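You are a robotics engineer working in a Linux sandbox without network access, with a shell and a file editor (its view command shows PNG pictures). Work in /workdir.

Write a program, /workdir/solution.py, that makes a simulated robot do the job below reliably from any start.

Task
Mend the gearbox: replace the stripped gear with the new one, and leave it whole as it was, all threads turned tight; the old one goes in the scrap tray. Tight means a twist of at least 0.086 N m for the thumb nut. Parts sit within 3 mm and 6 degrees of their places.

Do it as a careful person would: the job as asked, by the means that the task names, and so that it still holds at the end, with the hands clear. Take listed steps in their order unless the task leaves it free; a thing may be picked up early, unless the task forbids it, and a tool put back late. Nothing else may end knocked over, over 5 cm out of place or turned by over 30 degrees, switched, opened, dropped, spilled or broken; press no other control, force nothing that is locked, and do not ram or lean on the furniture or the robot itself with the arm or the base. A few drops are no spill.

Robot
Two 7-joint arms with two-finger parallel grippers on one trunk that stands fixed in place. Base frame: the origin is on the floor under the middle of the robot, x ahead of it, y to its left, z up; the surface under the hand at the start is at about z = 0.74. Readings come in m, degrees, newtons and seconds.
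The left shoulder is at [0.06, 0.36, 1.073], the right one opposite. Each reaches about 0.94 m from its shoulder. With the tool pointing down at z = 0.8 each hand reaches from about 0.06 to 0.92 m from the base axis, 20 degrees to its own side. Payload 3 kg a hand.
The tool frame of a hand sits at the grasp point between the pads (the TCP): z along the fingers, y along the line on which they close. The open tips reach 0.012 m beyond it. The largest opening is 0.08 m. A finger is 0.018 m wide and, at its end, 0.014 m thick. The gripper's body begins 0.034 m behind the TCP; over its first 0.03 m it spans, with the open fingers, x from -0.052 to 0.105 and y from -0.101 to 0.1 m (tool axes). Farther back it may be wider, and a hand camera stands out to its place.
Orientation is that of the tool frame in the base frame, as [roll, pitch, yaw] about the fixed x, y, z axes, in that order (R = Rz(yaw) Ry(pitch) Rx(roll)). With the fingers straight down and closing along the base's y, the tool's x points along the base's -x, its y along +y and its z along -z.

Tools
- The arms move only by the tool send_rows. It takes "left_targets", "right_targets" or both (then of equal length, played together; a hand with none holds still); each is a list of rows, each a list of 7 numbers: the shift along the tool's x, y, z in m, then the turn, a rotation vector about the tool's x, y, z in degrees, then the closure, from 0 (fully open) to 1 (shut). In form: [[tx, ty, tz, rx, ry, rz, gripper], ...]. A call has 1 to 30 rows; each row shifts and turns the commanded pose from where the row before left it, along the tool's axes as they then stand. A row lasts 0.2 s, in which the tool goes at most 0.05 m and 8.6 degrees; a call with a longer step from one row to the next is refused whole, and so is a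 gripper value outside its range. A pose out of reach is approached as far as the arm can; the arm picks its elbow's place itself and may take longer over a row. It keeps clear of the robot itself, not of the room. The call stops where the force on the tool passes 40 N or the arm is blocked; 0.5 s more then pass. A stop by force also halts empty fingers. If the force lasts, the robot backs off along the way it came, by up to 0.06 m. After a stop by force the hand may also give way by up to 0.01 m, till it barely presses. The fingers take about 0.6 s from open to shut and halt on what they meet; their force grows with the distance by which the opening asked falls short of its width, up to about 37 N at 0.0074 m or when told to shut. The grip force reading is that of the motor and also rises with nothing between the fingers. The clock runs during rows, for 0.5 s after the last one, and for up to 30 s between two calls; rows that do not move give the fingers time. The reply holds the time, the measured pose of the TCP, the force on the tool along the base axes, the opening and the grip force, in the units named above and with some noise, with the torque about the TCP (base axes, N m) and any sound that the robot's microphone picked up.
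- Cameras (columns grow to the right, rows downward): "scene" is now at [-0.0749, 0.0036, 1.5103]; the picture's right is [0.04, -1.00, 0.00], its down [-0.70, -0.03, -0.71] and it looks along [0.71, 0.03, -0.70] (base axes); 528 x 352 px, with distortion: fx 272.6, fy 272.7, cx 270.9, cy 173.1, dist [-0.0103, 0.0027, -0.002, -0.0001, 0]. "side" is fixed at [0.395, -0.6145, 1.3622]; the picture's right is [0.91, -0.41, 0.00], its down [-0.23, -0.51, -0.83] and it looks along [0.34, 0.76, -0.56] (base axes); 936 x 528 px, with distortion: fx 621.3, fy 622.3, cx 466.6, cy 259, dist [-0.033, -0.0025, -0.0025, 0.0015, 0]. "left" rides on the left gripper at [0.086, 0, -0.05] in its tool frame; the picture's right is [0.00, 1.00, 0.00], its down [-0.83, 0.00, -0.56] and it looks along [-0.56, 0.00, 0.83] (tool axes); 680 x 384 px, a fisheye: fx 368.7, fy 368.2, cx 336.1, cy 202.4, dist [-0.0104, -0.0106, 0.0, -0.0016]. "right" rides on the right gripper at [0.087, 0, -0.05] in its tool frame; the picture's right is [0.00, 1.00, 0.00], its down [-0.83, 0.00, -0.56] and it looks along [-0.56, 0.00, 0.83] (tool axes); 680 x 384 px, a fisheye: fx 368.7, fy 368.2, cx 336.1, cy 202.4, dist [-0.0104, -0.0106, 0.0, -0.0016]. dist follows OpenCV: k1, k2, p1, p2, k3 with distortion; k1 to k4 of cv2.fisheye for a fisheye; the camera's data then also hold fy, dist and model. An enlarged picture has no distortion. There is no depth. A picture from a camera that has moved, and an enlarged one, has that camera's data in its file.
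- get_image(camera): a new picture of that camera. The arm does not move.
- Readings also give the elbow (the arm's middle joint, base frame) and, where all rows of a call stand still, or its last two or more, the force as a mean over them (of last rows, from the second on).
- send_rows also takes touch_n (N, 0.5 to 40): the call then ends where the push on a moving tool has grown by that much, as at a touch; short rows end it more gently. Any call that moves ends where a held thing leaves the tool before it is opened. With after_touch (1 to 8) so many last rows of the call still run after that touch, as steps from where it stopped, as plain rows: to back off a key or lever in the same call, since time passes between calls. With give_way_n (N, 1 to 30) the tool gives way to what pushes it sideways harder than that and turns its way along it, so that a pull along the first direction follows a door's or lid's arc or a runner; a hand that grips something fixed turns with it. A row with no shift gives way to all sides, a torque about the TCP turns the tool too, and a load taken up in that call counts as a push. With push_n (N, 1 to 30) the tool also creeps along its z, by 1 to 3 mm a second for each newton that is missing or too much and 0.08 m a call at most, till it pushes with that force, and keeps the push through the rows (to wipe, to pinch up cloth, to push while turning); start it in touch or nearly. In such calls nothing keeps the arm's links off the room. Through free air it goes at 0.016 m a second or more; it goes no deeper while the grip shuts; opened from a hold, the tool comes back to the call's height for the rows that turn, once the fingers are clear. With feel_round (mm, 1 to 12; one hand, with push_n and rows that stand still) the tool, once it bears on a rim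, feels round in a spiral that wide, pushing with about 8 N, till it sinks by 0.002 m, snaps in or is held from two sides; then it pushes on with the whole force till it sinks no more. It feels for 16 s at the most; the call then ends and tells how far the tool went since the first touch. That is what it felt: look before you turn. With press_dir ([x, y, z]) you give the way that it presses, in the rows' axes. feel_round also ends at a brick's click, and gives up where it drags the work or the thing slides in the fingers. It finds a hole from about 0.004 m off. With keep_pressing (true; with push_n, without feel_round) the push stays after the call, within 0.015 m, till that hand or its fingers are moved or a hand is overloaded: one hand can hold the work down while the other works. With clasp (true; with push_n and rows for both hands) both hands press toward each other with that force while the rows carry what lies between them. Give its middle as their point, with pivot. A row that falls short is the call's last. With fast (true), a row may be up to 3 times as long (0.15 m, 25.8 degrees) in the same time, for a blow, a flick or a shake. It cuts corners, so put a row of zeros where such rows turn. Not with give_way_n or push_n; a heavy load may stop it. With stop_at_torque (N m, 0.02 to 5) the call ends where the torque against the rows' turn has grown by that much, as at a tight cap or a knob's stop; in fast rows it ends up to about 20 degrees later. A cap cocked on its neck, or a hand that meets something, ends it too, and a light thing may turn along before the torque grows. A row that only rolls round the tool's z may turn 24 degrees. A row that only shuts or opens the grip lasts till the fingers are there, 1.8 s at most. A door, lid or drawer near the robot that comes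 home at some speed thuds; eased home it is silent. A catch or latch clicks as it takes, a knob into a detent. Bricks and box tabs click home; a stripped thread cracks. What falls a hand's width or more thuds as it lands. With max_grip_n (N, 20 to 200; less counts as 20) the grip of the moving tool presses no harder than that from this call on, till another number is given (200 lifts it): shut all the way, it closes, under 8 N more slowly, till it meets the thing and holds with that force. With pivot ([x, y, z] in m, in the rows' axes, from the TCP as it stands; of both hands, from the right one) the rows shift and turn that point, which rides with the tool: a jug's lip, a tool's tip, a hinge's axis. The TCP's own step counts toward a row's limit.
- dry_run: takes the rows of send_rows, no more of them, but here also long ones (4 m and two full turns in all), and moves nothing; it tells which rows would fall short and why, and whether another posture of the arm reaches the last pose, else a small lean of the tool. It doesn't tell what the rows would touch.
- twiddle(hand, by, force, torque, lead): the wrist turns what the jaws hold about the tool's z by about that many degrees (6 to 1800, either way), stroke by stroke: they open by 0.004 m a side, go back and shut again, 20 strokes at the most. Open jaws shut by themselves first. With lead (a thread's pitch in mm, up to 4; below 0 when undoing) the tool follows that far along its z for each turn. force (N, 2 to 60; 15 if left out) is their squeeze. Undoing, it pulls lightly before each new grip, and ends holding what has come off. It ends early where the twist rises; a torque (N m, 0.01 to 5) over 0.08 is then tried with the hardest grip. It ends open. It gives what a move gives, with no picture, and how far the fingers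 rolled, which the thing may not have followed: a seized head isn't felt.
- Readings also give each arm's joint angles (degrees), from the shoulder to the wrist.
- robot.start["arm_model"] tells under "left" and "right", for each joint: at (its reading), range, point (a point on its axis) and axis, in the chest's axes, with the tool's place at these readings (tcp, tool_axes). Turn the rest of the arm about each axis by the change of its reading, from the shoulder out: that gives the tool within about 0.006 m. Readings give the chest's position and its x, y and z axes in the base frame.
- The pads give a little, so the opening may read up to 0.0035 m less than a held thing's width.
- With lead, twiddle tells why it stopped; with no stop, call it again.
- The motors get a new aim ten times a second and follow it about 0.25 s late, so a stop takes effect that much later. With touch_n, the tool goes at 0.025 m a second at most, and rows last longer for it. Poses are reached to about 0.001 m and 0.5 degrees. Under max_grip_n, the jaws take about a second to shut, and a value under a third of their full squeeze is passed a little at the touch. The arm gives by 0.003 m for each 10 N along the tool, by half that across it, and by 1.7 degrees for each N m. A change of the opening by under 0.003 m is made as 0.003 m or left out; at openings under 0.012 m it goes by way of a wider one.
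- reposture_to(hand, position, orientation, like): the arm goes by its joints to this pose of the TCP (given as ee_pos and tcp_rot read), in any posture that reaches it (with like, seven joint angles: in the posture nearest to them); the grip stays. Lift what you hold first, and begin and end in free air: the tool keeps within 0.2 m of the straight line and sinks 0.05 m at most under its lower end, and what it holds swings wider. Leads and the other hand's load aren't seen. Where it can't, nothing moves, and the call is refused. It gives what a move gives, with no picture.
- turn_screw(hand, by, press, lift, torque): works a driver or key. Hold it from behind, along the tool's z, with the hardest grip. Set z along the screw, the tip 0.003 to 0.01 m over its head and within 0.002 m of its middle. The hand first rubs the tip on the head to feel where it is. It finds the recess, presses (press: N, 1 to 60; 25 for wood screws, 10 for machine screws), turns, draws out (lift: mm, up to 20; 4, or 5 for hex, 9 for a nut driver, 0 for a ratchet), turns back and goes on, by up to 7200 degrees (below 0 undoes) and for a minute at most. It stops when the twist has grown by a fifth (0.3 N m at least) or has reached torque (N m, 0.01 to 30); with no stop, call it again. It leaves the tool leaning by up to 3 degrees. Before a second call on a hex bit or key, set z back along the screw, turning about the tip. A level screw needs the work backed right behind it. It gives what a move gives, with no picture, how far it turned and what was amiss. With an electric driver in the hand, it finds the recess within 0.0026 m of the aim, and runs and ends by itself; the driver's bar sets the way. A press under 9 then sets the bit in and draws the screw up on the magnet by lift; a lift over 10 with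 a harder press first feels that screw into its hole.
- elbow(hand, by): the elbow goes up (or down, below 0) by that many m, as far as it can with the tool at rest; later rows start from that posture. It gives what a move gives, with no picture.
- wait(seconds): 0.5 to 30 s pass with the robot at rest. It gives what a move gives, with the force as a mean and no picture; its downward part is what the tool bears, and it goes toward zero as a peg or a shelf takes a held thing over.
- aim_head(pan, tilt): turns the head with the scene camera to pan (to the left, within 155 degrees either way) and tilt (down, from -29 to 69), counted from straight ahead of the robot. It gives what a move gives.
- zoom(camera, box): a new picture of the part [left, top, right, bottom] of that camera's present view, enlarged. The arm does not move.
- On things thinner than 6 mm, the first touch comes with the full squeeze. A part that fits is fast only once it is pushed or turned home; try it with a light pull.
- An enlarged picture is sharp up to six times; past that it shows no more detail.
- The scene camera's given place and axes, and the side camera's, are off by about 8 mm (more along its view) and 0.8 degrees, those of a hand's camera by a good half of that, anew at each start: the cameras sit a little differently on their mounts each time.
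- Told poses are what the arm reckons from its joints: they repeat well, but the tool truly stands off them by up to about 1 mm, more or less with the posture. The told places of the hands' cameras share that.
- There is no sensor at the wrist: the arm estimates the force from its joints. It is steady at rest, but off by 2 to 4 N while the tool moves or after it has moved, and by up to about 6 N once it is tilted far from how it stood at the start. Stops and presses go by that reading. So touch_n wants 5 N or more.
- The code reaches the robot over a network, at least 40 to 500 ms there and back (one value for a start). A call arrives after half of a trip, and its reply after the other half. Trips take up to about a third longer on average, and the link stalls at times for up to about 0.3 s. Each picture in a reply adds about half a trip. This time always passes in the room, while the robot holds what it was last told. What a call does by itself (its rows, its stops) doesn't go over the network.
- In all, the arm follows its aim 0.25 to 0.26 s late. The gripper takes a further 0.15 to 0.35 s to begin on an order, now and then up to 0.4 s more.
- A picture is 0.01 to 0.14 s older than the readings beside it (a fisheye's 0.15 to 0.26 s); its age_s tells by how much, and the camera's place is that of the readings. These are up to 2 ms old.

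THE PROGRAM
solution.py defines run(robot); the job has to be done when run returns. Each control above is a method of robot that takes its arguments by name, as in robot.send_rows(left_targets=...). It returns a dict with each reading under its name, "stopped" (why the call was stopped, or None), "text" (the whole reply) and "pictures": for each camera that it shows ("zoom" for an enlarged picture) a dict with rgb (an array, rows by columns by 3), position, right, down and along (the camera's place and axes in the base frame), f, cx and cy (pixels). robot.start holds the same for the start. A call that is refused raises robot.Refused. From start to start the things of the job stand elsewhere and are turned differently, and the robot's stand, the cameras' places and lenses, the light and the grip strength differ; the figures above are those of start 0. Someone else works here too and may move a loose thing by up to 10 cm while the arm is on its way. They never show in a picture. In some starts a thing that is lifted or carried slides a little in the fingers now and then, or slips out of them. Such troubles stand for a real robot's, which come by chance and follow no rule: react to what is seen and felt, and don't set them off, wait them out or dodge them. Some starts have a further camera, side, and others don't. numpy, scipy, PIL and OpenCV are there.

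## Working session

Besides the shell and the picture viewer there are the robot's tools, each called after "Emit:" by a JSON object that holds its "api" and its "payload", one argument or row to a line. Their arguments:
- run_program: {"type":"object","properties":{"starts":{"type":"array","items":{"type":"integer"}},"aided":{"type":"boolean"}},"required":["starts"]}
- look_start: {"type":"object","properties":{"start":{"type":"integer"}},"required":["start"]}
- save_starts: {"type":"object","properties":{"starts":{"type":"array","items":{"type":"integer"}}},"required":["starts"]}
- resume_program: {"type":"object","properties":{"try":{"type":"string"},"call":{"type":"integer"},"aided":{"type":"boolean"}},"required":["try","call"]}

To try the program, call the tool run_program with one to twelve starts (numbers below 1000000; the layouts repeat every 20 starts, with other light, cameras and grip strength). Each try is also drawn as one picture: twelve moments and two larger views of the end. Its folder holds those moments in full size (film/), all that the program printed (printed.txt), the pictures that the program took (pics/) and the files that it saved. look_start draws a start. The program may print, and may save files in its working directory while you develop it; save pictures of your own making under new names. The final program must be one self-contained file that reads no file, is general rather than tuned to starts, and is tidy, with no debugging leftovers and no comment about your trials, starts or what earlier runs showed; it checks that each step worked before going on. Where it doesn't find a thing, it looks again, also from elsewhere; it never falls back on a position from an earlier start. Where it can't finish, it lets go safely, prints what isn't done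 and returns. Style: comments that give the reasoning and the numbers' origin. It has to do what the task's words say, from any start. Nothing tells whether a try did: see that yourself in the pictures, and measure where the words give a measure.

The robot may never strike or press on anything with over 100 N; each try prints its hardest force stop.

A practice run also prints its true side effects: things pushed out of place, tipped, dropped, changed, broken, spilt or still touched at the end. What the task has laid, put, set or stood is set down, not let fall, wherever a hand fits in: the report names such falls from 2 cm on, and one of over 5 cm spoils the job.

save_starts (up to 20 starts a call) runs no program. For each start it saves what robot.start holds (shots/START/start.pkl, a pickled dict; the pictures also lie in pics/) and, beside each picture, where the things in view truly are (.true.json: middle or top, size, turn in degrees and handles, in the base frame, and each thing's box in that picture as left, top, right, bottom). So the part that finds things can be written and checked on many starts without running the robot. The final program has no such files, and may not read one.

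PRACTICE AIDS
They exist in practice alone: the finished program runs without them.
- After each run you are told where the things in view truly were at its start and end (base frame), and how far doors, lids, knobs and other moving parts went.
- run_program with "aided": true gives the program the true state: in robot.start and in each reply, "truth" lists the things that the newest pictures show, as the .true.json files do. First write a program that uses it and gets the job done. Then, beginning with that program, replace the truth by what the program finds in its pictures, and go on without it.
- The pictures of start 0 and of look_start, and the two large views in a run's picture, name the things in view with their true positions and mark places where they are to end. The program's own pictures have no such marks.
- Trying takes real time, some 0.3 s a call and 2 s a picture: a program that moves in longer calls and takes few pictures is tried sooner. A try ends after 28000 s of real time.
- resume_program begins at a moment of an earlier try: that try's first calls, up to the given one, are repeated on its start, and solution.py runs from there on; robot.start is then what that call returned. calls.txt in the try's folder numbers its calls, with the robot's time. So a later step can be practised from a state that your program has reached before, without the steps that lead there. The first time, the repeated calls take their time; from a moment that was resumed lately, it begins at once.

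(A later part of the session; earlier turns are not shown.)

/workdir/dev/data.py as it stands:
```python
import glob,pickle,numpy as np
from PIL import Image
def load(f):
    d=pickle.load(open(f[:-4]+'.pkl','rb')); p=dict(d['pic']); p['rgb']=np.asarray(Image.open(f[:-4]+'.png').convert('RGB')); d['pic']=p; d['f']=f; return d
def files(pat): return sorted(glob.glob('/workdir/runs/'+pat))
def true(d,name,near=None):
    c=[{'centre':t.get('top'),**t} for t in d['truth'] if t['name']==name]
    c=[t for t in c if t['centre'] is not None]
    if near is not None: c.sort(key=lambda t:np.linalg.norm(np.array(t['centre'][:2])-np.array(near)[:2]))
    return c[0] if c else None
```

```bash
cd /workdir && cat src/b_vision.py; cat dev/hook.py; cat dev/drill.py; cat dev/stress.py; cat dev/e.sh
```

```text
# Seeing


class View:
    """An enlarged picture, hence one without distortion, and where its camera stood."""

    def __init__(self, picture, correction):
        self.rgb = np.asarray(picture["rgb"], np.float32)
        self.eye = np.asarray(picture["position"], float) + correction
        self.focal = picture["f"]
        lens = [[self.focal, 0, picture["cx"]], [0, self.focal, picture["cy"]], [0, 0, 1]]
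        self.matrix = lens @ np.array([picture["right"], picture["down"], picture["along"]])
        # Most of what is pale in any picture is the grey table: it gives the colour cast.
        hsv = cv2.cvtColor(self.rgb, cv2.COLOR_RGB2HSV)
        pale = (hsv[..., 1] < 0.3) & (hsv[..., 2] > 50)
        self.grey = np.median(self.rgb[pale], 0) if pale.any() else np.full(3, 128, np.float32)

    def project(self, points):
        image = (points - self.eye) @ self.matrix.T
        return image[..., :2] / image[..., 2:]

    def sample(self, image, points):
        """The image's values at a grid of points of the room; 0 outside the picture."""
        return cv2.remap(image, self.project(points).astype(np.float32), None, cv2.INTER_LINEAR)


def coloured(balanced, colour):
    hue, saturation, _ = cv2.split(cv2.cvtColor(balanced, cv2.COLOR_RGB2HSV))
    hue = (hue + 60) % 360 - 60
    first, last, least, most = COLOURS[colour]
    return (hue >= first) & (hue <= last) & (saturation >= least) & (saturation <= most)


class Survey:
    """A wide view, redrawn as a map of the level plane at height z."""

    CELL = 0.002

    def __init__(self, view, z):
        x, y = np.meshgrid(np.arange(0.26, 1.0, self.CELL), np.arange(-0.7, 0.7, self.CELL))
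        self.places = np.dstack([x, y, np.full_like(x, z)])
        blurred = cv2.GaussianBlur(view.rgb, (0, 0), 0.7)
        self.rgb = view.sample(blurred, self.places) / view.grey
        self.light = self.rgb.mean(2)
        # The bare table is the largest even, grey patch. Its mottling and soft shadows change
        # the brightness by under 2 % a cell, the outline of a thing by far more.
        slope = ndimage.gaussian_gradient_magnitude(np.log(self.light + 0.2), 1)
        even = (slope < 0.022) & (self.light > 0.3) & coloured(self.rgb, "white")
        patches, _ = ndimage.label(ndimage.binary_opening(even, iterations=2))
        self.bare = patches == 1 + np.bincount(patches.ravel(), minlength=2)[1:].argmax()

    def mask(self, colour):
        mask = coloured(self.rgb, colour) & (self.light > 0.05) & ~self.bare
        if colour in ("white", "dark"):
            # These differ from the table around them in brightness alone.
            around = (ndimage.gaussian_filter(self.light * self.bare, 12)
                      / (ndimage.gaussian_filter(1.0 * self.bare, 12) + 1e-9))
            mask &= self.light > 1.06 * around if colour == "white" else self.light < 0.75 * around
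        return mask

    def blobs(self, colour, least, most):
        """Middles of the patches of that colour and area, each with the share of table round it."""
        patches, count = ndimage.label(ndimage.binary_fill_holes(self.mask(colour)))
        areas = np.bincount(patches.ravel(), minlength=count + 1) * self.CELL ** 2
        found = []
        for label in np.flatnonzero((areas > least) & (areas < most)):
            middle = self.places[patches == label].mean(0)
            gap = distance(self.places, middle) - math.sqrt(areas[label] / math.pi)
            found.append((middle, self.bare[(gap > 0.012) & (gap < 0.024)].mean()))
        return found

    def nuts_on_cover(self):
        """Two red spots a studs' span apart with blue between them, or None."""
        spots = [middle for middle, _ in self.blobs("red", 0.0001, 0.001)]
        blue = self.places[self.mask("blue")]
        for index, a in enumerate(spots):
            for b in spots[:index]:
                if abs(distance(a, b) - 2 * STUD_SPAN) < 0.012 and len(blue) and all(
                        distance(blue, a + share * (b - a)).min() < 0.004
                        for share in np.linspace(0.2, 0.8, 7)):
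                    return a, b
        return None

    def tray(self):
        """The middle of the yellow tray (0.1 square, so 0.01 m2), or None."""
        found = self.blobs("yellow", 0.008, 0.015)
        return max(found, key=lambda blob: blob[1])[0] if found else None

    def leaflet(self, box):
        """The foot of the leaflet behind the gearbox: the longest line at which the table ends."""
        ends = self.places[:, :-1][self.bare[:, :-1] & ~self.bare[:, 1:]] - box
        ends = ends[(ends[:, 0] > 0.05) & (np.abs(ends[:, 1]) < 0.25), :2]
        _, heading, gap = max(((np.abs(ends @ unit(heading) - gap) < 0.004).sum(), heading, gap)
                              for heading in range(-30, 31) for gap in np.arange(0.1, 0.4, 0.002))
        gap += 0.008    # the blur makes the even patch end that much short of any outline
        return Pose(box + gap * turned(heading)[:, 0], turned(heading))

    def candidates(self, kind):
        """Where a part of this kind may lie on the table, with the share of table round it."""
        area = 4 * np.prod(kind.hull.max(0)[:2]) * (1 if kind is COVER else math.pi / 4)
        return [blob for blob in self.blobs(kind.colour, 0.4 * area, 3 * area) if blob[1] > 0.2]


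class Closeup(View):
    """A view from a hand's camera, some 0.2 m away, prepared for fitting outlines."""

    def __init__(self, picture, hand_axes, camera_error):
        super().__init__(picture, 0 if camera_error is None else hand_axes @ camera_error)
        self.hand_axes = hand_axes
        # How far off the picture's scale may be: the camera's told distance can err by 0.02.
        self.slack = 0.12 if camera_error is None else 0.04
        self.mm = self.focal / 220
        # Each pixel gets its edge's direction, as a doubled angle so that dark-to-light and
        # light-to-dark count alike, and how jagged it is, which marks teeth. Both run from 0 at
        # the picture's grain (the median) to 1; the logarithm makes shadows matter little.
        image = cv2.GaussianBlur(np.log(self.rgb + 25), (0, 0), max(0.22 * self.mm, 1))
        dy, dx = np.gradient(image, axis=(0, 1))
        tensor = np.dstack([part.sum(2) for part in (dy * dy - dx * dx, -2 * dx * dy, dx * dx + dy * dy)])
        near, wide = (cv2.GaussianBlur(tensor, (0, 0), size * self.mm) for size in (0.22, 0.66))
        grain = 6 * np.median(near[..., 2]) + 0.00005
        jagged = wide[..., 2] - np.hypot(wide[..., 0], wide[..., 1])
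        self.sharp = np.dstack([near[..., :2] / (near[..., 2:] + grain),
                                jagged / (jagged + grain + 0.2 * wide[..., 2])])
        self.soft = cv2.GaussianBlur(self.sharp, (0, 0), 0.55 * self.mm)

    def mask(self, kind):
        return coloured(cv2.GaussianBlur(self.rgb, (0, 0), 2) / self.grey, kind.colour)

    def share_of(self, kind):
        """For each pixel, the share of the kind's colour within about the part's radius."""
        size = round(1400 * min(kind.radius, 0.035) * self.mm)
        return cv2.blur(self.mask(kind).astype(np.float32), (size, size))

    def agreement(self, image, edges, axes, middles):
        """For each place of the part's middle: how well the picture bears out its edges, up to 1."""
        points, lines = edges[0] @ axes.T, edges[1] @ axes.T
        placed = middles.mean(0) + points
        run = self.project(placed + 0.001 * lines) - self.project(placed)
        angle, plain = 2 * np.arctan2(run[:, 1], run[:, 0]), lines.any(1)
        wanted = np.column_stack([plain * np.cos(angle), plain * np.sin(angle), ~plain]).ravel()
        bases = ((middles - self.eye) @ self.matrix.T).astype(np.float32)
        steps = (points @ self.matrix.T).astype(np.float32)
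        scores = []
        for some in np.array_split(bases, len(bases) // 500 + 1):
            u, v, w = (some[:, None, i] + steps[:, i] for i in range(3))
            scores.append(cv2.remap(image, u / w, v / w, cv2.INTER_LINEAR).reshape(len(some), -1) @ wanted)
        return np.concatenate(scores) / len(points)


def part_edges(kind, eye):
    """Points and directions (none for teeth) of the edges that the eye sees, in the part's axes."""
    foot, stretch = -kind.height / 2, [*kind.stretch, 0]
    if kind is COVER:   # the holes tell its top from its open side
        edges = [ring(kind.bore, [side * STUD_SPAN, 0, -foot], 24) for side in (-1, 1)]
    else:
        edges = [ring(kind.bore, [0, 0, z], 36) for z in (foot, -foot)]
    for low, high, radius, toothed in kind.drums:
        for z in (low, high):
            points, directions = outline(radius, foot + z, kind.stretch)
            edges.append((points, directions * (not toothed)))
        if not toothed and high - low > 0.003:
            for side in (-90, 90):
                flank = raised(unit(bearing(eye) + side), 0)
                flank = radius * flank + np.sign(flank) * stretch + foot * UP
                edges.append(line(flank + (low + 0.001) * UP, flank + (high - 0.001) * UP, 7))
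    points, directions = (np.vstack(part) for part in zip(*edges))
    # Leave out what is seen end on, and what is hidden: its line of sight enters the part.
    sights = (eye - points) / np.linalg.norm(eye - points, axis=1, keepdims=True)
    shown = np.abs((directions * sights).sum(1)) < 0.95
    rays = points[:, None] + np.arange(0.0005, 0.045, 0.001)[:, None] * sights[:, None]
    spread, level = distance(rays, np.clip(rays, np.negative(stretch), stretch)), rays[..., 2] - foot
    for low, high, radius, _ in kind.drums:
        shown &= ~((spread < radius - 0.0002) & (level > low) & (level < high)).any(1)
    return points[shown], directions[shown]


def refine(views, kind, pose, tumbled):
    """Polish a pose; its tilt is free only if the part may have tumbled, its height in two views."""
    edges = [part_edges(kind, (view.eye - pose.middle) @ pose.axes) for view in views]
    turn, slack = 0.1 / kind.radius, views[0].slack
    # First steps in place, turn and scale.
    steps = np.array([0.001, 0.001, 0.001 * (len(views) > 1),
                      turn * tumbled, turn * tumbled, turn * (kind is COVER), 0.015])
    steps = np.diag(steps)[steps > 0]

    def cost(values, sharp):
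        change = values @ steps
        axes = pose.axes @ spun(change[3:6]) * (1 + np.clip(change[6], -slack, slack))
        return -np.mean([view.agreement(view.sharp if sharp else view.soft, edge, axes,
                                        pose.middle + change[None, :3])
                         for view, edge in zip(views, edges)])

    values = np.zeros(len(steps))
    for sharp, size in ((False, 1.0), (True, 0.3)):
        simplex = np.vstack([values, values + size * np.eye(len(steps))])
        best = minimize(cost, values, (sharp,), "Nelder-Mead",
                        options={"initial_simplex": simplex, "xatol": 0.03, "fatol": 0.002})
        values = best.x
    change, count = values @ steps, np.mean([len(points) for points, _ in edges])
    # Edges placed at random on a part agree by about 0.3.
    return Pose(pose.middle + change[:3], pose.axes @ spun(change[3:6]), -best.fun, (-best.fun - 0.3) * count,
                1 + np.clip(change[6], -slack, slack))


def search(views, kind, xy, floors, taken, attitudes):
    """For each attitude and floor, the vacant place near xy that the views bear out best; best first."""
    offsets = np.arange(-SPAN, SPAN, 0.001 if len(attitudes) < 3 else 0.0015)
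    grid = np.dstack(np.meshgrid(xy[0] + offsets, xy[1] + offsets))
    shares = [view.share_of(kind) for view in views]
    found = []
    for axes in attitudes:
        edges = [part_edges(kind, (view.eye - raised(xy, np.mean(floors))) @ axes) for view in views]
        for floor in floors:
            middles = np.dstack([grid, np.full(grid.shape[:2], floor + kind.depth(axes))])
            likely = [view.sample(share, middles) > 0.25 for view, share in zip(views, shares)]
            middles = middles[np.all(likely, 0)]
            middles = middles[vacant(middles, taken)]
            if len(middles):
                scores = np.mean([view.agreement(view.soft, edge, axes, middles)
                                  for view, edge in zip(views, edges)], 0)
                found.append(Pose(middles[scores.argmax()], axes, scores.max()))
    return sorted(found, key=lambda pose: -pose.score)


def silhouettes(views, start):
    """Poses of the cover whose outline matches the largest blue patch of each view; best first."""
    directions = ring(1, 0, 24)[0][:, :2].T
    extents = []
    for view in views:
        patches, _ = ndimage.label(ndimage.binary_opening(view.mask(COVER), iterations=2))
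        pixels = np.argwhere(patches == 1 + np.bincount(patches.ravel(), minlength=2)[1:].argmax())[:, ::-1]
        if len(pixels) < 500 * view.mm ** 2:
            return []
        outer = pixels[(pixels @ directions).argmax(0)]
        cut = ((outer < 4) | (outer > np.array(patches.shape[::-1]) - 5)).any(1)    # by the picture's edge
        extents.append(((pixels @ directions).max(0), cut))

    def misfit(values, axes):
        hull = start + values[:3] / 1000 + COVER.hull @ (axes @ spun(values[3:])).T
        misses = []
        for view, (extent, cut) in zip(views, extents):
            miss = ((view.project(hull) @ directions).max(0) - extent) / view.mm
            misses.append(np.where(cut, np.minimum(miss, 0), miss))
        return np.concatenate(misses)

    found = []
    for heading, tilt, roll in product(range(0, 180, 45), (-50, 0, 50), (0, 60, 120)):
        axes = turned(heading, tilt) @ spun([roll, 0, 0])
        best = least_squares(misfit, np.zeros(6), args=(axes,), loss="soft_l1", max_nfev=25)
        found.append(Pose(start + best.x[:3] / 1000, axes @ spun(best.x[3:]), -best.cost))
    return sorted(found, key=lambda pose: -pose.score)


def best_of(views, kind, poses, taken, tumbled):
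    """Refine the poses and take the best. A nut's or the cover's outline is the same either way up."""
    poses += [pose.flipped() for pose in poses[:3] if kind in (NUT, COVER)]
    poses = [refine(views, kind, pose, tumbled) for pose in poses]
    return max((pose for pose in poses if vacant(pose.middle, taken)),
               key=lambda pose: pose.weight, default=Pose(None))


def fit_standing(view, kind, xy, floor, taken):
    """The pose of a part that stands on the floor."""
    attitudes = [turned(heading) for heading in range(0, 180 if kind is COVER else 1, 4)]
    return best_of([view], kind, search([view], kind, xy, [floor], taken, attitudes)[:2], taken, False)


def fit_tumbled(views, kind, xy, floors, taken):
    """The pose of a part that may lie any way up."""
    if kind is COVER:
        return best_of(views, kind, silhouettes(views, raised(xy, np.mean(floors)))[:3], [], True)
    # 18 degrees apart, which is near enough for refine() to get from one to the truth.
    attitudes = [turned(heading, tilt) for tilt in range(0, 181, 18) for heading in np.linspace(
        0, 360, max(1, round(20 * math.sin(math.radians(tilt)))), endpoint=False)]
    return best_of(views, kind, search(views, kind, xy, floors, taken, attitudes)[:8], taken, True)


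def crossing(views, places):
    """Where the lines of sight to these places pass nearest to each other, and how near."""
    a, b = (place - view.eye for view, place in zip(views, places))
    along = np.linalg.lstsq(np.column_stack([a, -b]), views[1].eye - views[0].eye, rcond=None)[0]
    a, b = views[0].eye + along[0] * a, views[1].eye + along[1] * b
    return (a + b) / 2, math.dist(a, b)


# ---- development hook (not in the final program)
import pickle, time, traceback, os
from PIL import Image
class Spy:
    def __init__(s, robot):
        s.r=robot; s.start=robot.start; s.Refused=robot.Refused; s.log=open('log.txt','w'); s.n=0; s.truth=robot.start.get('truth',[]); s.pics=[]; s.t=0; s.cap=1700
    def note(s,*a): print(*a,file=s.log,flush=True)
    def __getattr__(s,name):
        f=getattr(s.r,name)
        def g(**k):
            try: o=f(**k)
            except s.Refused as e: s.note('REFUSED',name,e,k); raise
            if s.t>s.cap: raise TimeoutError('cap')
            s.n+=1; s.t=o.get('time_s',s.t)
            if 'truth' in o: s.truth=o['truth']
            if name=='zoom': s.pics.append((s.n,k['camera'],o['pictures']['zoom'])); s.pics=s.pics[-4:]; s.note('  #%d zoom'%s.n,k['camera'],k['box'])
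            h=k.get('hand') or ('left' if 'left_targets' in k else 'right' if 'right_targets' in k else None)
            if h:
                extra=[l for l in o['text'].split('\n') if not l.startswith(('left_','right_','time_s','chest','head pan','stopped in row','right joints','left joints','stops so far'))]
                s.note('  #%d'%s.n,name[:4],h[0],len(k.get(h+'_targets',[])),{a:b for a,b in k.items() if 'targets' not in a and a!='hand'} or '','t',o.get('time_s'),o.get(h+'_ee_pos'),o.get(h+'_tcp_rot'),'F',o.get(h+'_contact_force'),'op',o.get(h+'_opening'),'J',[round(x) for x in o.get(h+'_joint angles',[])],'STOP '+o['stopped'] if o['stopped'] else '',' / '.join(extra))
            return o
        return g
def _fmt(p): return p and p.middle is not None and '%s h%.0f t%.0f s%.2f'%((p.middle*1000).round(1).tolist(),p.heading,p.tilt,p.score)
_NAMES={'cover':'gearbox cover','spacer':'brass spacer'}
def _wrap(name):
    f=getattr(Job,name)
    def g(s,*a,**k):
        r=s.robot; part=next((x for x in a if isinstance(x,Part)),None)
        if name in('take_off','scrap','put_on'): r.note('STEP',name,part.name,'t',r.t,'call',r.n)
        t0=time.process_time()
        try: o=f(s,*a,**k)
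        except Setback as e:
            if name in('take_off','scrap','put_on','free_hand'): r.note('EVENT setback in',name,e)
            raise
        if name=='inspect':
            T=[t for t in r.truth if t['name']==_NAMES.get(part.name,part.name) and 'centre' in t]; T.sort(key=lambda t:distance(t['centre'],part.pose.middle if o else a[1]))
            r.note('SEEN' if o else 'EVENT unseen',part.name,s.arm.name,'at',(a[1][:2]*1000).round(),round(a[2],3),_fmt(part.pose) if o else '','cpu %.1f'%(time.process_time()-t0),T and 'TRUE %s y%.0f tilt %s'%(T[0]['centre'],T[0]['yaw'],T[0]['tilt']) or '')
        if name=='look':
            s.k=getattr(s,'k',0)+1; tag='k%03d'%s.k
            for i,v in enumerate(o): Image.fromarray(v.rgb.astype(np.uint8)).save('%s_%d.png'%(tag,i))
            pickle.dump({'pics':[{q:w for q,w in p[2].items() if q!='rgb'} for p in r.pics[-2:]],'eyes':[v.eye for v in o],'axes':[v.hand_axes for v in o],'target':a[0],'half':a[1],'truth':r.truth,'table':s.table},open(tag+'.pkl','wb')); r.note('  LOOK',tag)
        if name=='choose_grip': g=o[0]; r.note('GRIP',part.name,g and 'yaw %.0f lean %s at %s play %s slant %s release %s'%(g.yaw,g.lean,(g.place*1000).round(),g.play,int(g.slanted),g.release()[0]),'room %.1f cpu %.1f'%(o[1]*1000,time.process_time()-t0))
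        if name=='drag': r.note('DRAG',s.arm.pos)
        if name=='set_down' and not s.grip.plain: r.note('DOWN',s.arm.pos,s.grip.release())
        if name=='feel_top': r.note('FELT',part.name,round(o*1000,1))
        if name=='find_gearbox': r.note('BOX',_fmt(s.box),'table',s.table,'head',s.head_error.round(3),'tray',s.tray,'leaflet',_fmt(s.leaflet),[x.camera_error.round(4) for x in s.arms])
        return o
    setattr(Job,name,g)
for _n in('take_off','scrap','put_on','free_hand','inspect','look','choose_grip','feel_top','find_gearbox','drag','set_down'): _wrap(_n)
def experiment(job): job.mend()
def run(robot):
    spy=Spy(robot); job=Job(spy); job.robot=spy
    try: experiment(job)
    except Exception as e:
        spy.note(traceback.format_exc()); print('CRASH',repr(e)[:200])

# ---- stress: emulated slips over the gearbox
import random
_R=random.Random(); _S={}
_send=Arm.send
def _slip_send(s,rows,**k):
    plan=_S.get('plan')
    if s.held and plan and not k and len(rows)>1:
        p,A,cut=s.aim.copy(),s.aim_axes.copy(),None
        for i,r in enumerate(rows):
            p=p+A@r[:3]; A=A@spun(r[3:6]); d=distance(p,s.held.seat.middle)
            if p[2]>0.87 and (d>=plan['d'] if plan['out'] else d<=plan['d']+0.001): cut=max(0,i-1); break
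        if cut is not None and cut<26:
            _S['plan']=None; gap=float(np.clip(1-(s.opening+0.012)/0.08,0,1))
            s.robot.note('STRESS slip',s.held.name,'out' if plan['out'] else 'in','d %.3f'%plan['d'])
            rows=[list(r[:6]) for r in rows]+[STILL]*6
            rows=[[*r,1 if i<cut or i>cut+2 else gap] for i,r in enumerate(rows)][:30]
    return _send(s,rows,**k)
Arm.send=_slip_send
_pick=Job.pick
def _spick(s,part):
    key=(id(part),bool(part.on_axis)); _S['plan']=None
    if key not in _S:
        _S[key]=1
        if _R.random()<P_SLIP*(1.5 if part.kind is COVER else 1): _S['plan']={'out':bool(part.on_axis),'d':_R.choice([0,_R.uniform(0,0.03),_R.uniform(0,0.06)])}
    _pick(s,part)
Job.pick=_spick
def experiment(job):
    _R.seed(str(job.robot.start['left_ee_pos'])+SEED); job.robot.cap=2000; job.mend()
SEED='d'; P_SLIP=0.3

# ---- stress: emulated slips and deliberate tipping
import random
_R=random.Random(); _S={'left':0}
_send=Arm.send
def _slip_send(s,rows,**k):
    plan=_S.get('plan')
    if s.held and plan and not k and len(rows)>1:
        plan['calls']-=1
        if plan['calls']<0:
            _S['plan']=None; part=s.held; cut=_R.randrange(0,len(rows)); gap=float(np.clip(1-(s.opening+0.012)/0.08,0,1))
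            s.robot.note('STRESS slip',part.name,'row',cut,'of',len(rows),'from',s.pos)
            rows=[list(r[:6]) for r in rows]+[STILL]*6
            rows=[[*r,1 if i<cut or i>cut+2 else gap] for i,r in enumerate(rows)][:30]
    return _send(s,rows,**k)
Arm.send=_slip_send
_pick=Job.pick; _park=Job.park
def _spick(s,part):
    key=(id(part),part.on_axis if part is not s.new else 0); _S['plan']=None
    if key not in _S:
        _S[key]=1; u=_R.random()
        if u<P_SLIP: _S['plan']={'calls':_R.choice([0,1,1])}
        elif u<P_SLIP+P_TIP and part.kind is not COVER and (part.on_axis or part is s.new): _S['tip']=part
    _pick(s,part)
    if _S.get('tip') is part:
        _S['tip']=None; arm=s.arm; xy=s.free_spot(part,0.13); mid=arm.middle_yaw(xy); yaw=mid+_R.uniform(-60,60); lean=55; h=_R.uniform(0.03,0.07)
        s.robot.note('STRESS tip',part.name,xy.round(3),round(yaw),round(h,3))
        s.travel(xy,s.table+h+0.015,yaw,lean); arm.open(0.06); s.rise(); part.pose,part.fallen=Pose(np.array([*xy[:2],s.table])),True
        raise Setback('tipped on purpose')
Job.pick=_spick
def experiment(job):
    global P_SLIP,P_TIP
    _R.seed(str(job.robot.start['left_ee_pos'])+SEED); P_SLIP,P_TIP=_R.choice(MODES)
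    job.robot.note('STRESS mode',P_SLIP,P_TIP); job.mend()
SEED='b'; MODES=[(0.25,0.0)]
#!/bin/bash
# e.sh run start [from-regex] [n]: compact event log
dev/ev.sh $1 $2 | sed -n "/${3:-BOX}/,\$p" | grep -v "^STEP" | sed 's/ cpu [0-9.]*//; s/thumb nut/nut/g; s/EVENT //; s/setback in [a-z_]* /! /; s/has slipped out of the fingers/SLIPPED/; s/stripped gear/old/g; s/output gear/out/g; s/new gear/new/g; s/\. / /g; s/ play 0.021//; s/ slant 0//; s/ at [-0-9]* [-0-9]* 0\.[0-9]* \([0-9]\)/ \1/; s/\([0-9][0-9][0-9]\)\.[0-9]/\1/g; s/SEEN //; s/tilt /t/; s/TRUE/T/' | uniq | cut -c1-120 | head -n ${4:-60}
```

```bash
cd /workdir && cp -r src src_v3 && grep -h -o "out of reach.\{0,200\}" runs/025_start*/log.txt runs/024_start*/log.txt | sort | uniq -c | sort -rn | head -8; cat dev/mock.py; cat /tmp/m1.py; cat dev/smoke.py
```

```text
     10 out of reach, approached as far as the arm can: row 1 (row 1: joint 2, 5 at its end (1 is at the shoulder); short by 0.006 m and 1.0 degrees)
      2 out of reach, approached as far as the arm can: row 1 (row 1: joint 5 at its end (1 is at the shoulder); short by 0.011 m and 0.0 degrees)
      1 out of reach, approached as far as the arm can: row 9 (row 9: joint 5 at its end (1 is at the shoulder); short by 0.004 m and 0.0 degrees)
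      1 out of reach, approached as far as the arm can: row 7 (row 7: joint 5 at its end (1 is at the shoulder); short by 0.005 m and 0.0 degrees)
      1 out of reach, approached as far as the arm can: row 6 (row 6: the arm is stretched; short by 0.003 m and 1.0 degrees)
      1 out of reach, approached as far as the arm can: row 5 (row 5: joint 5 at its end (1 is at the shoulder); short by 0.018 m and 0.0 degrees)
      1 out of reach, approached as far as the arm can: row 4 (row 4: joint 2, 5 at its end (1 is at the shoulder); short by 0.006 m and 1.0 degrees)
      1 out of reach, approached as far as the arm can: row 30 (row 30: joint 5 at its end (1 is at the shoulder); short by 0.005 m and 0.0 degrees)
import sys,pickle,time,json,re; sys.path.insert(0,'dev')
from data import *
src=''.join(open('src/%s.py'%n).read() for n in('a_head','b_vision','c_arm','d_job')); exec(src)
class R:
    class Refused(Exception): pass
    def __init__(s,n):
        s.n=n; s.start=pickle.load(open('shots/%d/start.pkl'%n,'rb')); s.r=dict(s.start); s.calls=0
        s.P={h:np.array(s.r[h+'_ee_pos']) for h in('left','right')}; s.A={h:Rotation.from_euler('xyz',s.r[h+'_tcp_rot'],degrees=True).as_matrix() for h in s.P}
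        s.head=load(files('014_start%d/p002*.png'%n)[0]); s.w=0.0185
    def out(s,**k): s.calls+=1; return {**s.r,'stopped':None,**k}
    def send_rows(s,**k):
        h='left' if 'left_targets' in k else 'right'; rows=k[h+'_targets']; assert 1<=len(rows)<=30
        for r in rows:
            assert all(type(x) is float for x in r) and len(r)==7 and 0<=r[6]<=1,r
            assert np.linalg.norm(r[:3])<=.05 and (np.linalg.norm(r[3:6])<=8.6 or (r[3]==r[4]==0 and abs(r[5])<=24)),r
            s.P[h]=s.P[h]+s.A[h]@r[:3]; s.A[h]=s.A[h]@Rotation.from_rotvec(r[3:6],degrees=True).as_matrix()
        s.r[h+'_ee_pos']=s.P[h].tolist(); s.r[h+'_tcp_rot']=Rotation.from_matrix(s.A[h]).as_euler('xyz',degrees=True).tolist(); s.r[h+'_opening']=max(.08*(1-r[6]),s.w)
        return s.out()
    def aim_head(s,**k): return s.out()
    def wait(s,**k): return s.out()
    def twiddle(s,**k): return s.out(**{'stopped':'torque asked','fingers rolled':2})
    def zoom(s,camera,box): assert all(type(b) is int for b in box) and min(box)>=0 and box[2]<=680 and box[3]<=384,box; return s.out(pictures={'zoom':s.head['pic']})
def make(n):
    r=R(n); j=Job(r); T={t['name']:t for t in r.head['truth'] if 'centre' in t}; c=np.array(T['gearbox cover']['centre'])
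    world={j.cover:Pose(c,turned(90)),j.spacer:Pose(c+[0,-.021,.008]),j.output:Pose(c+[0,-.021,-.0055]),j.old:Pose(c+[0,.009,-.01]),j.new:Pose(np.array(T['new gear']['centre']) if 'new gear' in T else c+[.074,.005,-.075])}
    return r,j,c,world
def go(n,tip=None):
    r,j,c,world=make(n)
    def inspect(part,xy,floor,again=True):
        j.look(np.array([*xy[:2],floor+part.kind.height]),.06)
        if part not in world: world[part]=Pose(c+[0,.053*np.sign(xy[1]-c[1]),.023])
        if part.seat and tip and part.name==tip[0] and world[j.new].middle[2]>.8 and not hasattr(part,'x'):
            part.x=1; ax=turned(tip[2],tip[3]) if np.isscalar(tip[3]) else turned(tip[2])@spun(tip[3]); world[part]=Pose(np.array([*(c[:2]+tip[1]),.74+part.kind.depth(ax)]),ax)
        j.arm.camera_error=np.zeros(3); part.pose=world[part]; part.fallen=False; return True
    j.inspect=inspect; j.find_tray=lambda:None
    def mk(a):
        def feel(place,force=6,expected=None): a.send(a.path([raised(place,expected or place[2])],.004)); return bool(expected)
        a.feel=feel
    for a in j.arms: mk(a)
    co,sd,ft,dr,un=j.close_on,j.set_down,j.feel_top,j.drag,j.unscrew
    def pk(p,g): r.w=g.width; co(p,g); print(' pick',p.name,j.arm.name,round(g.yaw),g.lean,g.play,g.slanted,(g.place-p.pose.middle).round(3),end=';')
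    def u2(p): r.w=NUT.width; un(p)
    def s2(xy,floor,yaw):
        p=j.arm.held; sd(xy,floor,yaw); t=p.pose.tilt; t2=p.kind.settled(round(t))
        ax=turned(bearing(p.pose.axes[:,2]),t2) if t2 else turned(p.pose.heading)
        world[p]=Pose(raised(p.pose.middle,floor+p.kind.depth(ax)),ax); print(' down',xy[:2].round(2),round(yaw),j.grip.release()[0],round(t))
    def s3(p,xy,m): r.w=0; o=ft(p,xy,m); world[p]=p.pose or world[p]; return o
    def d2(p): r.w=0; dr(p); a=j.arm.pos; print(" drag",np.round(j.arm.aim_angles()),(a-world[p].middle).round(3)); world[p]=Pose(raised(a,.74+p.kind.height/2),turned(world[p].heading))
    j.close_on,j.set_down,j.feel_top,j.drag,j.unscrew=pk,s2,s3,d2,u2
    j.mend(); print('calls',r.calls)
if __name__=='__main__':
    go(5,('output gear',[-.05,-.095],20,144)); go(15,('thumb nut',[-.1,0],20,180))
exec(open('dev/mock.py').read().split("if __name__")[0])
go(15,('thumb nut',[-.1,0],20,180)); go(1,('output gear',[-.05,-.095],20,144));  go(1,('spacer',[-.15,0],20,90)); go(1,('spacer',[-.055,0],20,90));go(1,('spacer',[-.055,0],110,90))
# runs the built dev solution.py on the mock (vision stubbed at recognise level) to catch hook errors
import os,sys; os.chdir('/workdir'); exec(open('dev/mock.py').read().split("def go(")[0])
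r,j0,c,world0=make(5); ns={}; exec(open('solution.py').read(),ns); os.makedirs('/tmp/smoke',exist_ok=True); os.chdir('/tmp/smoke')
W={'cover':world0[j0.cover],'spacer':world0[j0.spacer],'output gear':world0[j0.output],'stripped gear':world0[j0.old],'new gear':world0[j0.new]}
J=ns['Job']; A=ns['Arm']
def rec(s,views,part,xy,floor):
    s.arm.camera_error=np.zeros(3); r.w=0
    p=(part.pose if part.pose and part.seat and (part.pose is not part.seat) else W.get(part.name)) or Pose(c+[0,.053*np.sign(xy[1]-c[1]),.023])
    if part.fallen: p=Pose(raised(p.middle-[.1,0,0],.74+part.kind.height/2),turned(90))
    r.w=0 if part.name!='thumb nut' else .0185; r.part=part; return ns['Pose'](p.middle,p.axes,.9)
J.recognise=rec; J.find_tray=lambda s:None
def feel(a,place,force=6,expected=None): a.send(a.path([raised(place,expected or place[2])],.004)); return bool(expected)
A.feel=feel; tk=A.take
def take(a,part,l,m): r.w=m-.003; return tk(a,part,l,m)
A.take=take
ns['run'](r); print(open('log.txt').read().count('\n'),'log lines'); os.system('grep -v "^  " log.txt | tail -n 12 | cut -c1-200')
```

```bash
cd /workdir && grep -n "STOP the force\|STOP.*40 N\|passed 40" runs/024_start63/log.txt runs/024_start64/log.txt | cut -c1-330; grep -c . runs/024_start63/log.txt; grep -h -o "STOP [a-zA-Z ]*" runs/024_start*/log.txt | sort | uniq -c | sort -rn
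```

```text
runs/024_start63/log.txt:145:  #117 send l 14 {'touch_n': 6} t 349.1 [0.5364, 0.2628, 0.7528] [-179.9, 4.0, 168.4] F [-1.2, 1.2, 1.0] op 0.0124 J [-23, 34, 26, 135, -53, 17, 39] STOP stopped in row 11 (left hand): the force on the tool passed its limit at 40 N (the readings are from after the stop); the commanded pose is now the
runs/024_start64/log.txt:542:  #419 send l 14 {'touch_n': 6} t 838.3 [0.5513, 0.0606, 0.762] [-179.9, -42.3, -0.9] F [1.9, -0.2, -0.2] op 0.0008 J [10, 37, 22, 123, -124, 34, -40] STOP stopped in row 14 (left hand): the force on the tool passed its limit at 40 N (the readings are from after the stop); the commanded pose is now t
runs/024_start64/log.txt:609:  #471 send l 16 {'push_n': 6, 'press_dir': [-0.17455460989621102, -0.000207473230840152, 0.9846474725092431]} t 937.5 [0.6535, 0.0491, 0.807] [179.6, -9.7, 0.2] F [3.2, -0.8, -0.5] op 0.009 J [2, 44, 28, 103, -42, 34, -124] STOP stopped in row 7 (left hand): the force on the tool passed its limit at
430
    347 STOP stopped in row 
     43 STOP the twist at the wrist rose to the torque asked for fingers rolled
```

```bash
cd /workdir && sed -n 136,150p runs/024_start63/log.txt | cut -c1-520; echo; sed -n 536,545p runs/024_start64/log.txt | cut -c1-420;  sed -n 604,611p runs/024_start64/log.txt | cut -c1-420; grep -h "out of reach" runs/025_start*/log.txt runs/024_start*/log.txt | head -3 | cut -c1-700
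```

```text
  LOOK k010
SEEN spacer left at [593. -26.] 0.825 [594.7, -17.5, 842.8] h-1 t29 s0.88 cpu 3.0 TRUE [0.594, -0.017, 0.843] y-90 tilt 29
GRIP spacer yaw -35 lean 10 at [591. -15. 850.] play 0.021 slant 0 release -4 room 6.1 cpu 1.5
  #111 send l 6  t 332.7 [0.5914, -0.016, 0.9108] [179.9, -10.1, 144.6] F [-1.1, -0.6, -1.0] op 0.0351 J [-2, 44, 47, 92, -32, 70, 18]  
  #112 send l 3 {'touch_n': 12} t 334.1 [0.5917, -0.0151, 0.9] [-180.0, -10.1, 144.8] F [-0.4, -1.8, 1.9] op 0.0351 J [-2, 45, 47, 92, -33, 69, 19]  
  #113 send l 13 {'touch_n': 6} t 337.6 [0.5922, -0.0153, 0.8507] [-180.0, -10.1, 144.8] F [-2.3, -2.6, 0.2] op 0.0351 J [0, 49, 44, 92, -36, 65, 20]  
  #114 send l 1 {'max_grip_n': 30} t 340.3 [0.5917, -0.0157, 0.8504] [-179.9, -9.9, 144.7] F [-0.1, -5.1, -1.3] op 0.0124 J [0, 49, 44, 92, -36, 65, 20]  
  #115 send l 3  t 341.8 [0.5917, -0.0148, 0.911] [-179.9, -10.0, 144.8] F [-2.3, -0.1, -1.0] op 0.0124 J [-2, 44, 48, 92, -33, 70, 19]  
  #116 send l 17  t 346.1 [0.537, 0.263, 0.7888] [179.7, 4.0, 168.4] F [-2.4, 1.5, -1.6] op 0.0124 J [-27, 28, 32, 138, -46, 19, 33]  
  #117 send l 14 {'touch_n': 6} t 349.1 [0.5364, 0.2628, 0.7528] [-179.9, 4.0, 168.4] F [-1.2, 1.2, 1.0] op 0.0124 J [-23, 34, 26, 135, -53, 17, 39] STOP stopped in row 11 (left hand): the force on the tool passed its limit at 40 N (the readings are from after the stop); the commanded pose is now the measured one 
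  #118 send l 1  t 350.5 [0.5364, 0.2628, 0.7529] [-179.9, 4.0, 168.4] F [-0.5, 1.0, -0.2] op 0.0286 J [-23, 34, 26, 135, -53, 17, 39]  
  #119 send l 4  t 352.3 [0.5367, 0.2632, 0.9106] [-179.8, 4.1, 168.4] F [-0.8, 0.6, -1.1] op 0.0286 J [-50, 7, 60, 142, -12, 30, 8]  
DOWN [0.5367 0.2632 0.9106] (-4, np.float64(0.001844280141370223))
STEP take_off spacer t 352.3 call 119
  #120 send l 6  t 354.4 [0.542, 0.2616, 0.9102] [-179.9, -0.1, -146.3] F [-2.9, -0.4, -0.3] op 0.0286 J [-43, 9, 54, 138, -12, 37, 54]  

SEEN stripped gear left at [559.  74.] 0.747 [559.2, 60.5, 766.0] h-117 t93 s0.60 cpu 4.9 TRUE [0.573, 0.045, 0.822] y-28 tilt 104
GRIP stripped gear yaw -181 lean 53 at [563.  68. 766.] play 0.021 slant 1 release 41 room -3.4 cpu 3.8
  #415 send l 6  t 822.9 [0.475, 0.0607, 0.9117] [179.7, -42.1, -0.7] F [0.3, 0.7, 0.5] op 0.0 J [9, 6, 27, 142, -100, 25, -53]  
  #416 send l 26 {'touch_n': 12} t 828.7 [0.476, 0.0601, 0.8091] [-180.0, -41.9, -0.9] F [2.2, 0.5, 4.0] op 0.0 J [11, 24, 26, 137, -118, 35, -37]  
  #417 send l 20 {'touch_n': 12} t 833.6 [0.5499, 0.0607, 0.8094] [-179.9, -41.9, -0.8] F [0.4, 0.6, -0.4] op 0.0 J [9, 30, 23, 126, -118, 31, -45] STOP stopped in row 20 (left hand): the force on the tool changed by as much as was asked; the commanded pose now lies on the row's line, as far along as the tool got 
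  #418 send l 2 {'touch_n': 12} t 834.9 [0.5499, 0.0606, 0.8097] [-179.9, -41.7, -0.9] F [1.2, 1.2, 0.1] op 0.0 J [9, 30, 22, 126, -117, 30, -45] STOP stopped in row 2 (left hand): the force on the tool changed by as much as was asked; the commanded pose now lies on the row's line, as far along as the tool got 
  #419 send l 14 {'touch_n': 6} t 838.3 [0.5513, 0.0606, 0.762] [-179.9, -42.3, -0.9] F [1.9, -0.2, -0.2] op 0.0008 J [10, 37, 22, 123, -124, 34, -40] STOP stopped in row 14 (left hand): the force on the tool passed its limit at 40 N (the readings are from after the stop); the commanded pose is now the measured one 
  #420 send l 2 {'touch_n': 6} t 839.3 [0.5508, 0.0603, 0.762] [-179.9, -42.3, -0.9] F [2.6, 0.3, 0.1] op 0.0 J [10, 37, 22, 123, -124, 34, -40] STOP stopped in row 2 (left hand): the force on the tool changed by as much as was asked; the commanded pose now lies on the row's line, as far along as the tool got 
  #421 send l 17 {'push_n': 6, 'press_dir': [-0.6690299067053062, 0.00028810878004683336, 0.7432354276588418]} t 843.3 [0.4724, 0.0591, 0.7579] [-179.9, -42.4, -1.0] F [6.1, 0.9, 11.0] op 0.0 J [13, 32, 25, 134, -125, 40, -31]  
DRAG [0.4724 0.0591 0.7579]
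  #466 send l 26 {'touch_n': 12} t 928.1 [0.6884, 0.0489, 0.8085] [-179.9, -10.0, 0.2] F [3.4, 1.3, 1.4] op 0.0 J [3, 48, 27, 95, -41, 37, -127]  
  #467 send l 21 {'touch_n': 12} t 932.3 [0.6302, 0.0495, 0.8106] [179.9, -9.8, 0.2] F [3.7, 2.0, 0.4] op 0.0 J [2, 41, 28, 108, -43, 32, -122] STOP stopped in row 18 (left hand): the force on the tool changed by as much as was asked; the commanded pose now lies on the row's line, as far along as the tool got 
  #468 send l 6 {'touch_n': 12} t 933.4 [0.6302, 0.0492, 0.8106] [179.9, -9.9, 0.2] F [5.0, 1.6, 0.6] op 0.0 J [2, 41, 28, 108, -43, 32, -121] STOP stopped in row 3 (left hand): the force on the tool changed by as much as was asked; the commanded pose now lies on the row's line, as far along as the tool got 
  #469 send l 14 {'touch_n': 6} t 934.6 [0.6303, 0.0491, 0.8092] [179.9, -9.8, 0.2] F [3.1, 2.7, 2.1] op 0.0 J [2, 41, 27, 108, -43, 32, -121] STOP stopped in row 3 (left hand): the force on the tool changed by as much as was asked; the commanded pose now lies on the row's line, as far along as the tool got 
  #470 send l 14 {'touch_n': 6} t 935.6 [0.6303, 0.0491, 0.8092] [179.9, -9.8, 0.2] F [3.2, 2.1, 1.5] op 0.0 J [2, 41, 27, 108, -43, 32, -121] STOP stopped in row 2 (left hand): the force on the tool changed by as much as was asked; the commanded pose now lies on the row's line, as far along as the tool got 
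  #471 send l 16 {'push_n': 6, 'press_dir': [-0.17455460989621102, -0.000207473230840152, 0.9846474725092431]} t 937.5 [0.6535, 0.0491, 0.807] [179.6, -9.7, 0.2] F [3.2, -0.8, -0.5] op 0.009 J [2, 44, 28, 103, -42, 34, -124] STOP stopped in row 7 (left hand): the force on the tool passed its limit at 40 N (the readings are from after the stop); the commanded pose is now the measured one 
DRAG [0.6535 0.0491 0.807 ]
EVENT setback in scrap the stripped gear had to be pulled clear first
  #7 send r 15  t 24.5 [0.3596, 0.1493, 0.91] [-179.9, -57.7, -120.7] F [1.1, 2.0, 0.0] op 0.0799 J [57, 73, 8, 27, -6, 137, 2]  right hand out of reach, approached as far as the arm can: row 12 (row 12: the arm is stretched; short by 0.001 m and 7.0 degrees)
  #116 send l 15  t 332.9 [0.4201, -0.1004, 0.9106] [180.0, -59.5, 128.2] F [0.0, 0.7, 2.1] op 0.0799 J [48, 71, 11, 33, -7, 136, 3]  left hand out of reach, approached as far as the arm can: row 12 (row 12: the arm is stretched; short by 0.0 m and 5.0 degrees)
  #181 send r 24  t 404.3 [0.4518, 0.1061, 0.9035] [179.5, -65.1, 51.5] F [-2.5, -1.7, 0.5] op 0.0557 J [-35, 86, 76, 132, -164, 45, -97]  right hand out of reach, approached as far as the arm can: row 21 (row 21: joint 5 at its end (1 is at the shoulder); short by 0.023 m and 0.0 degrees)
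```

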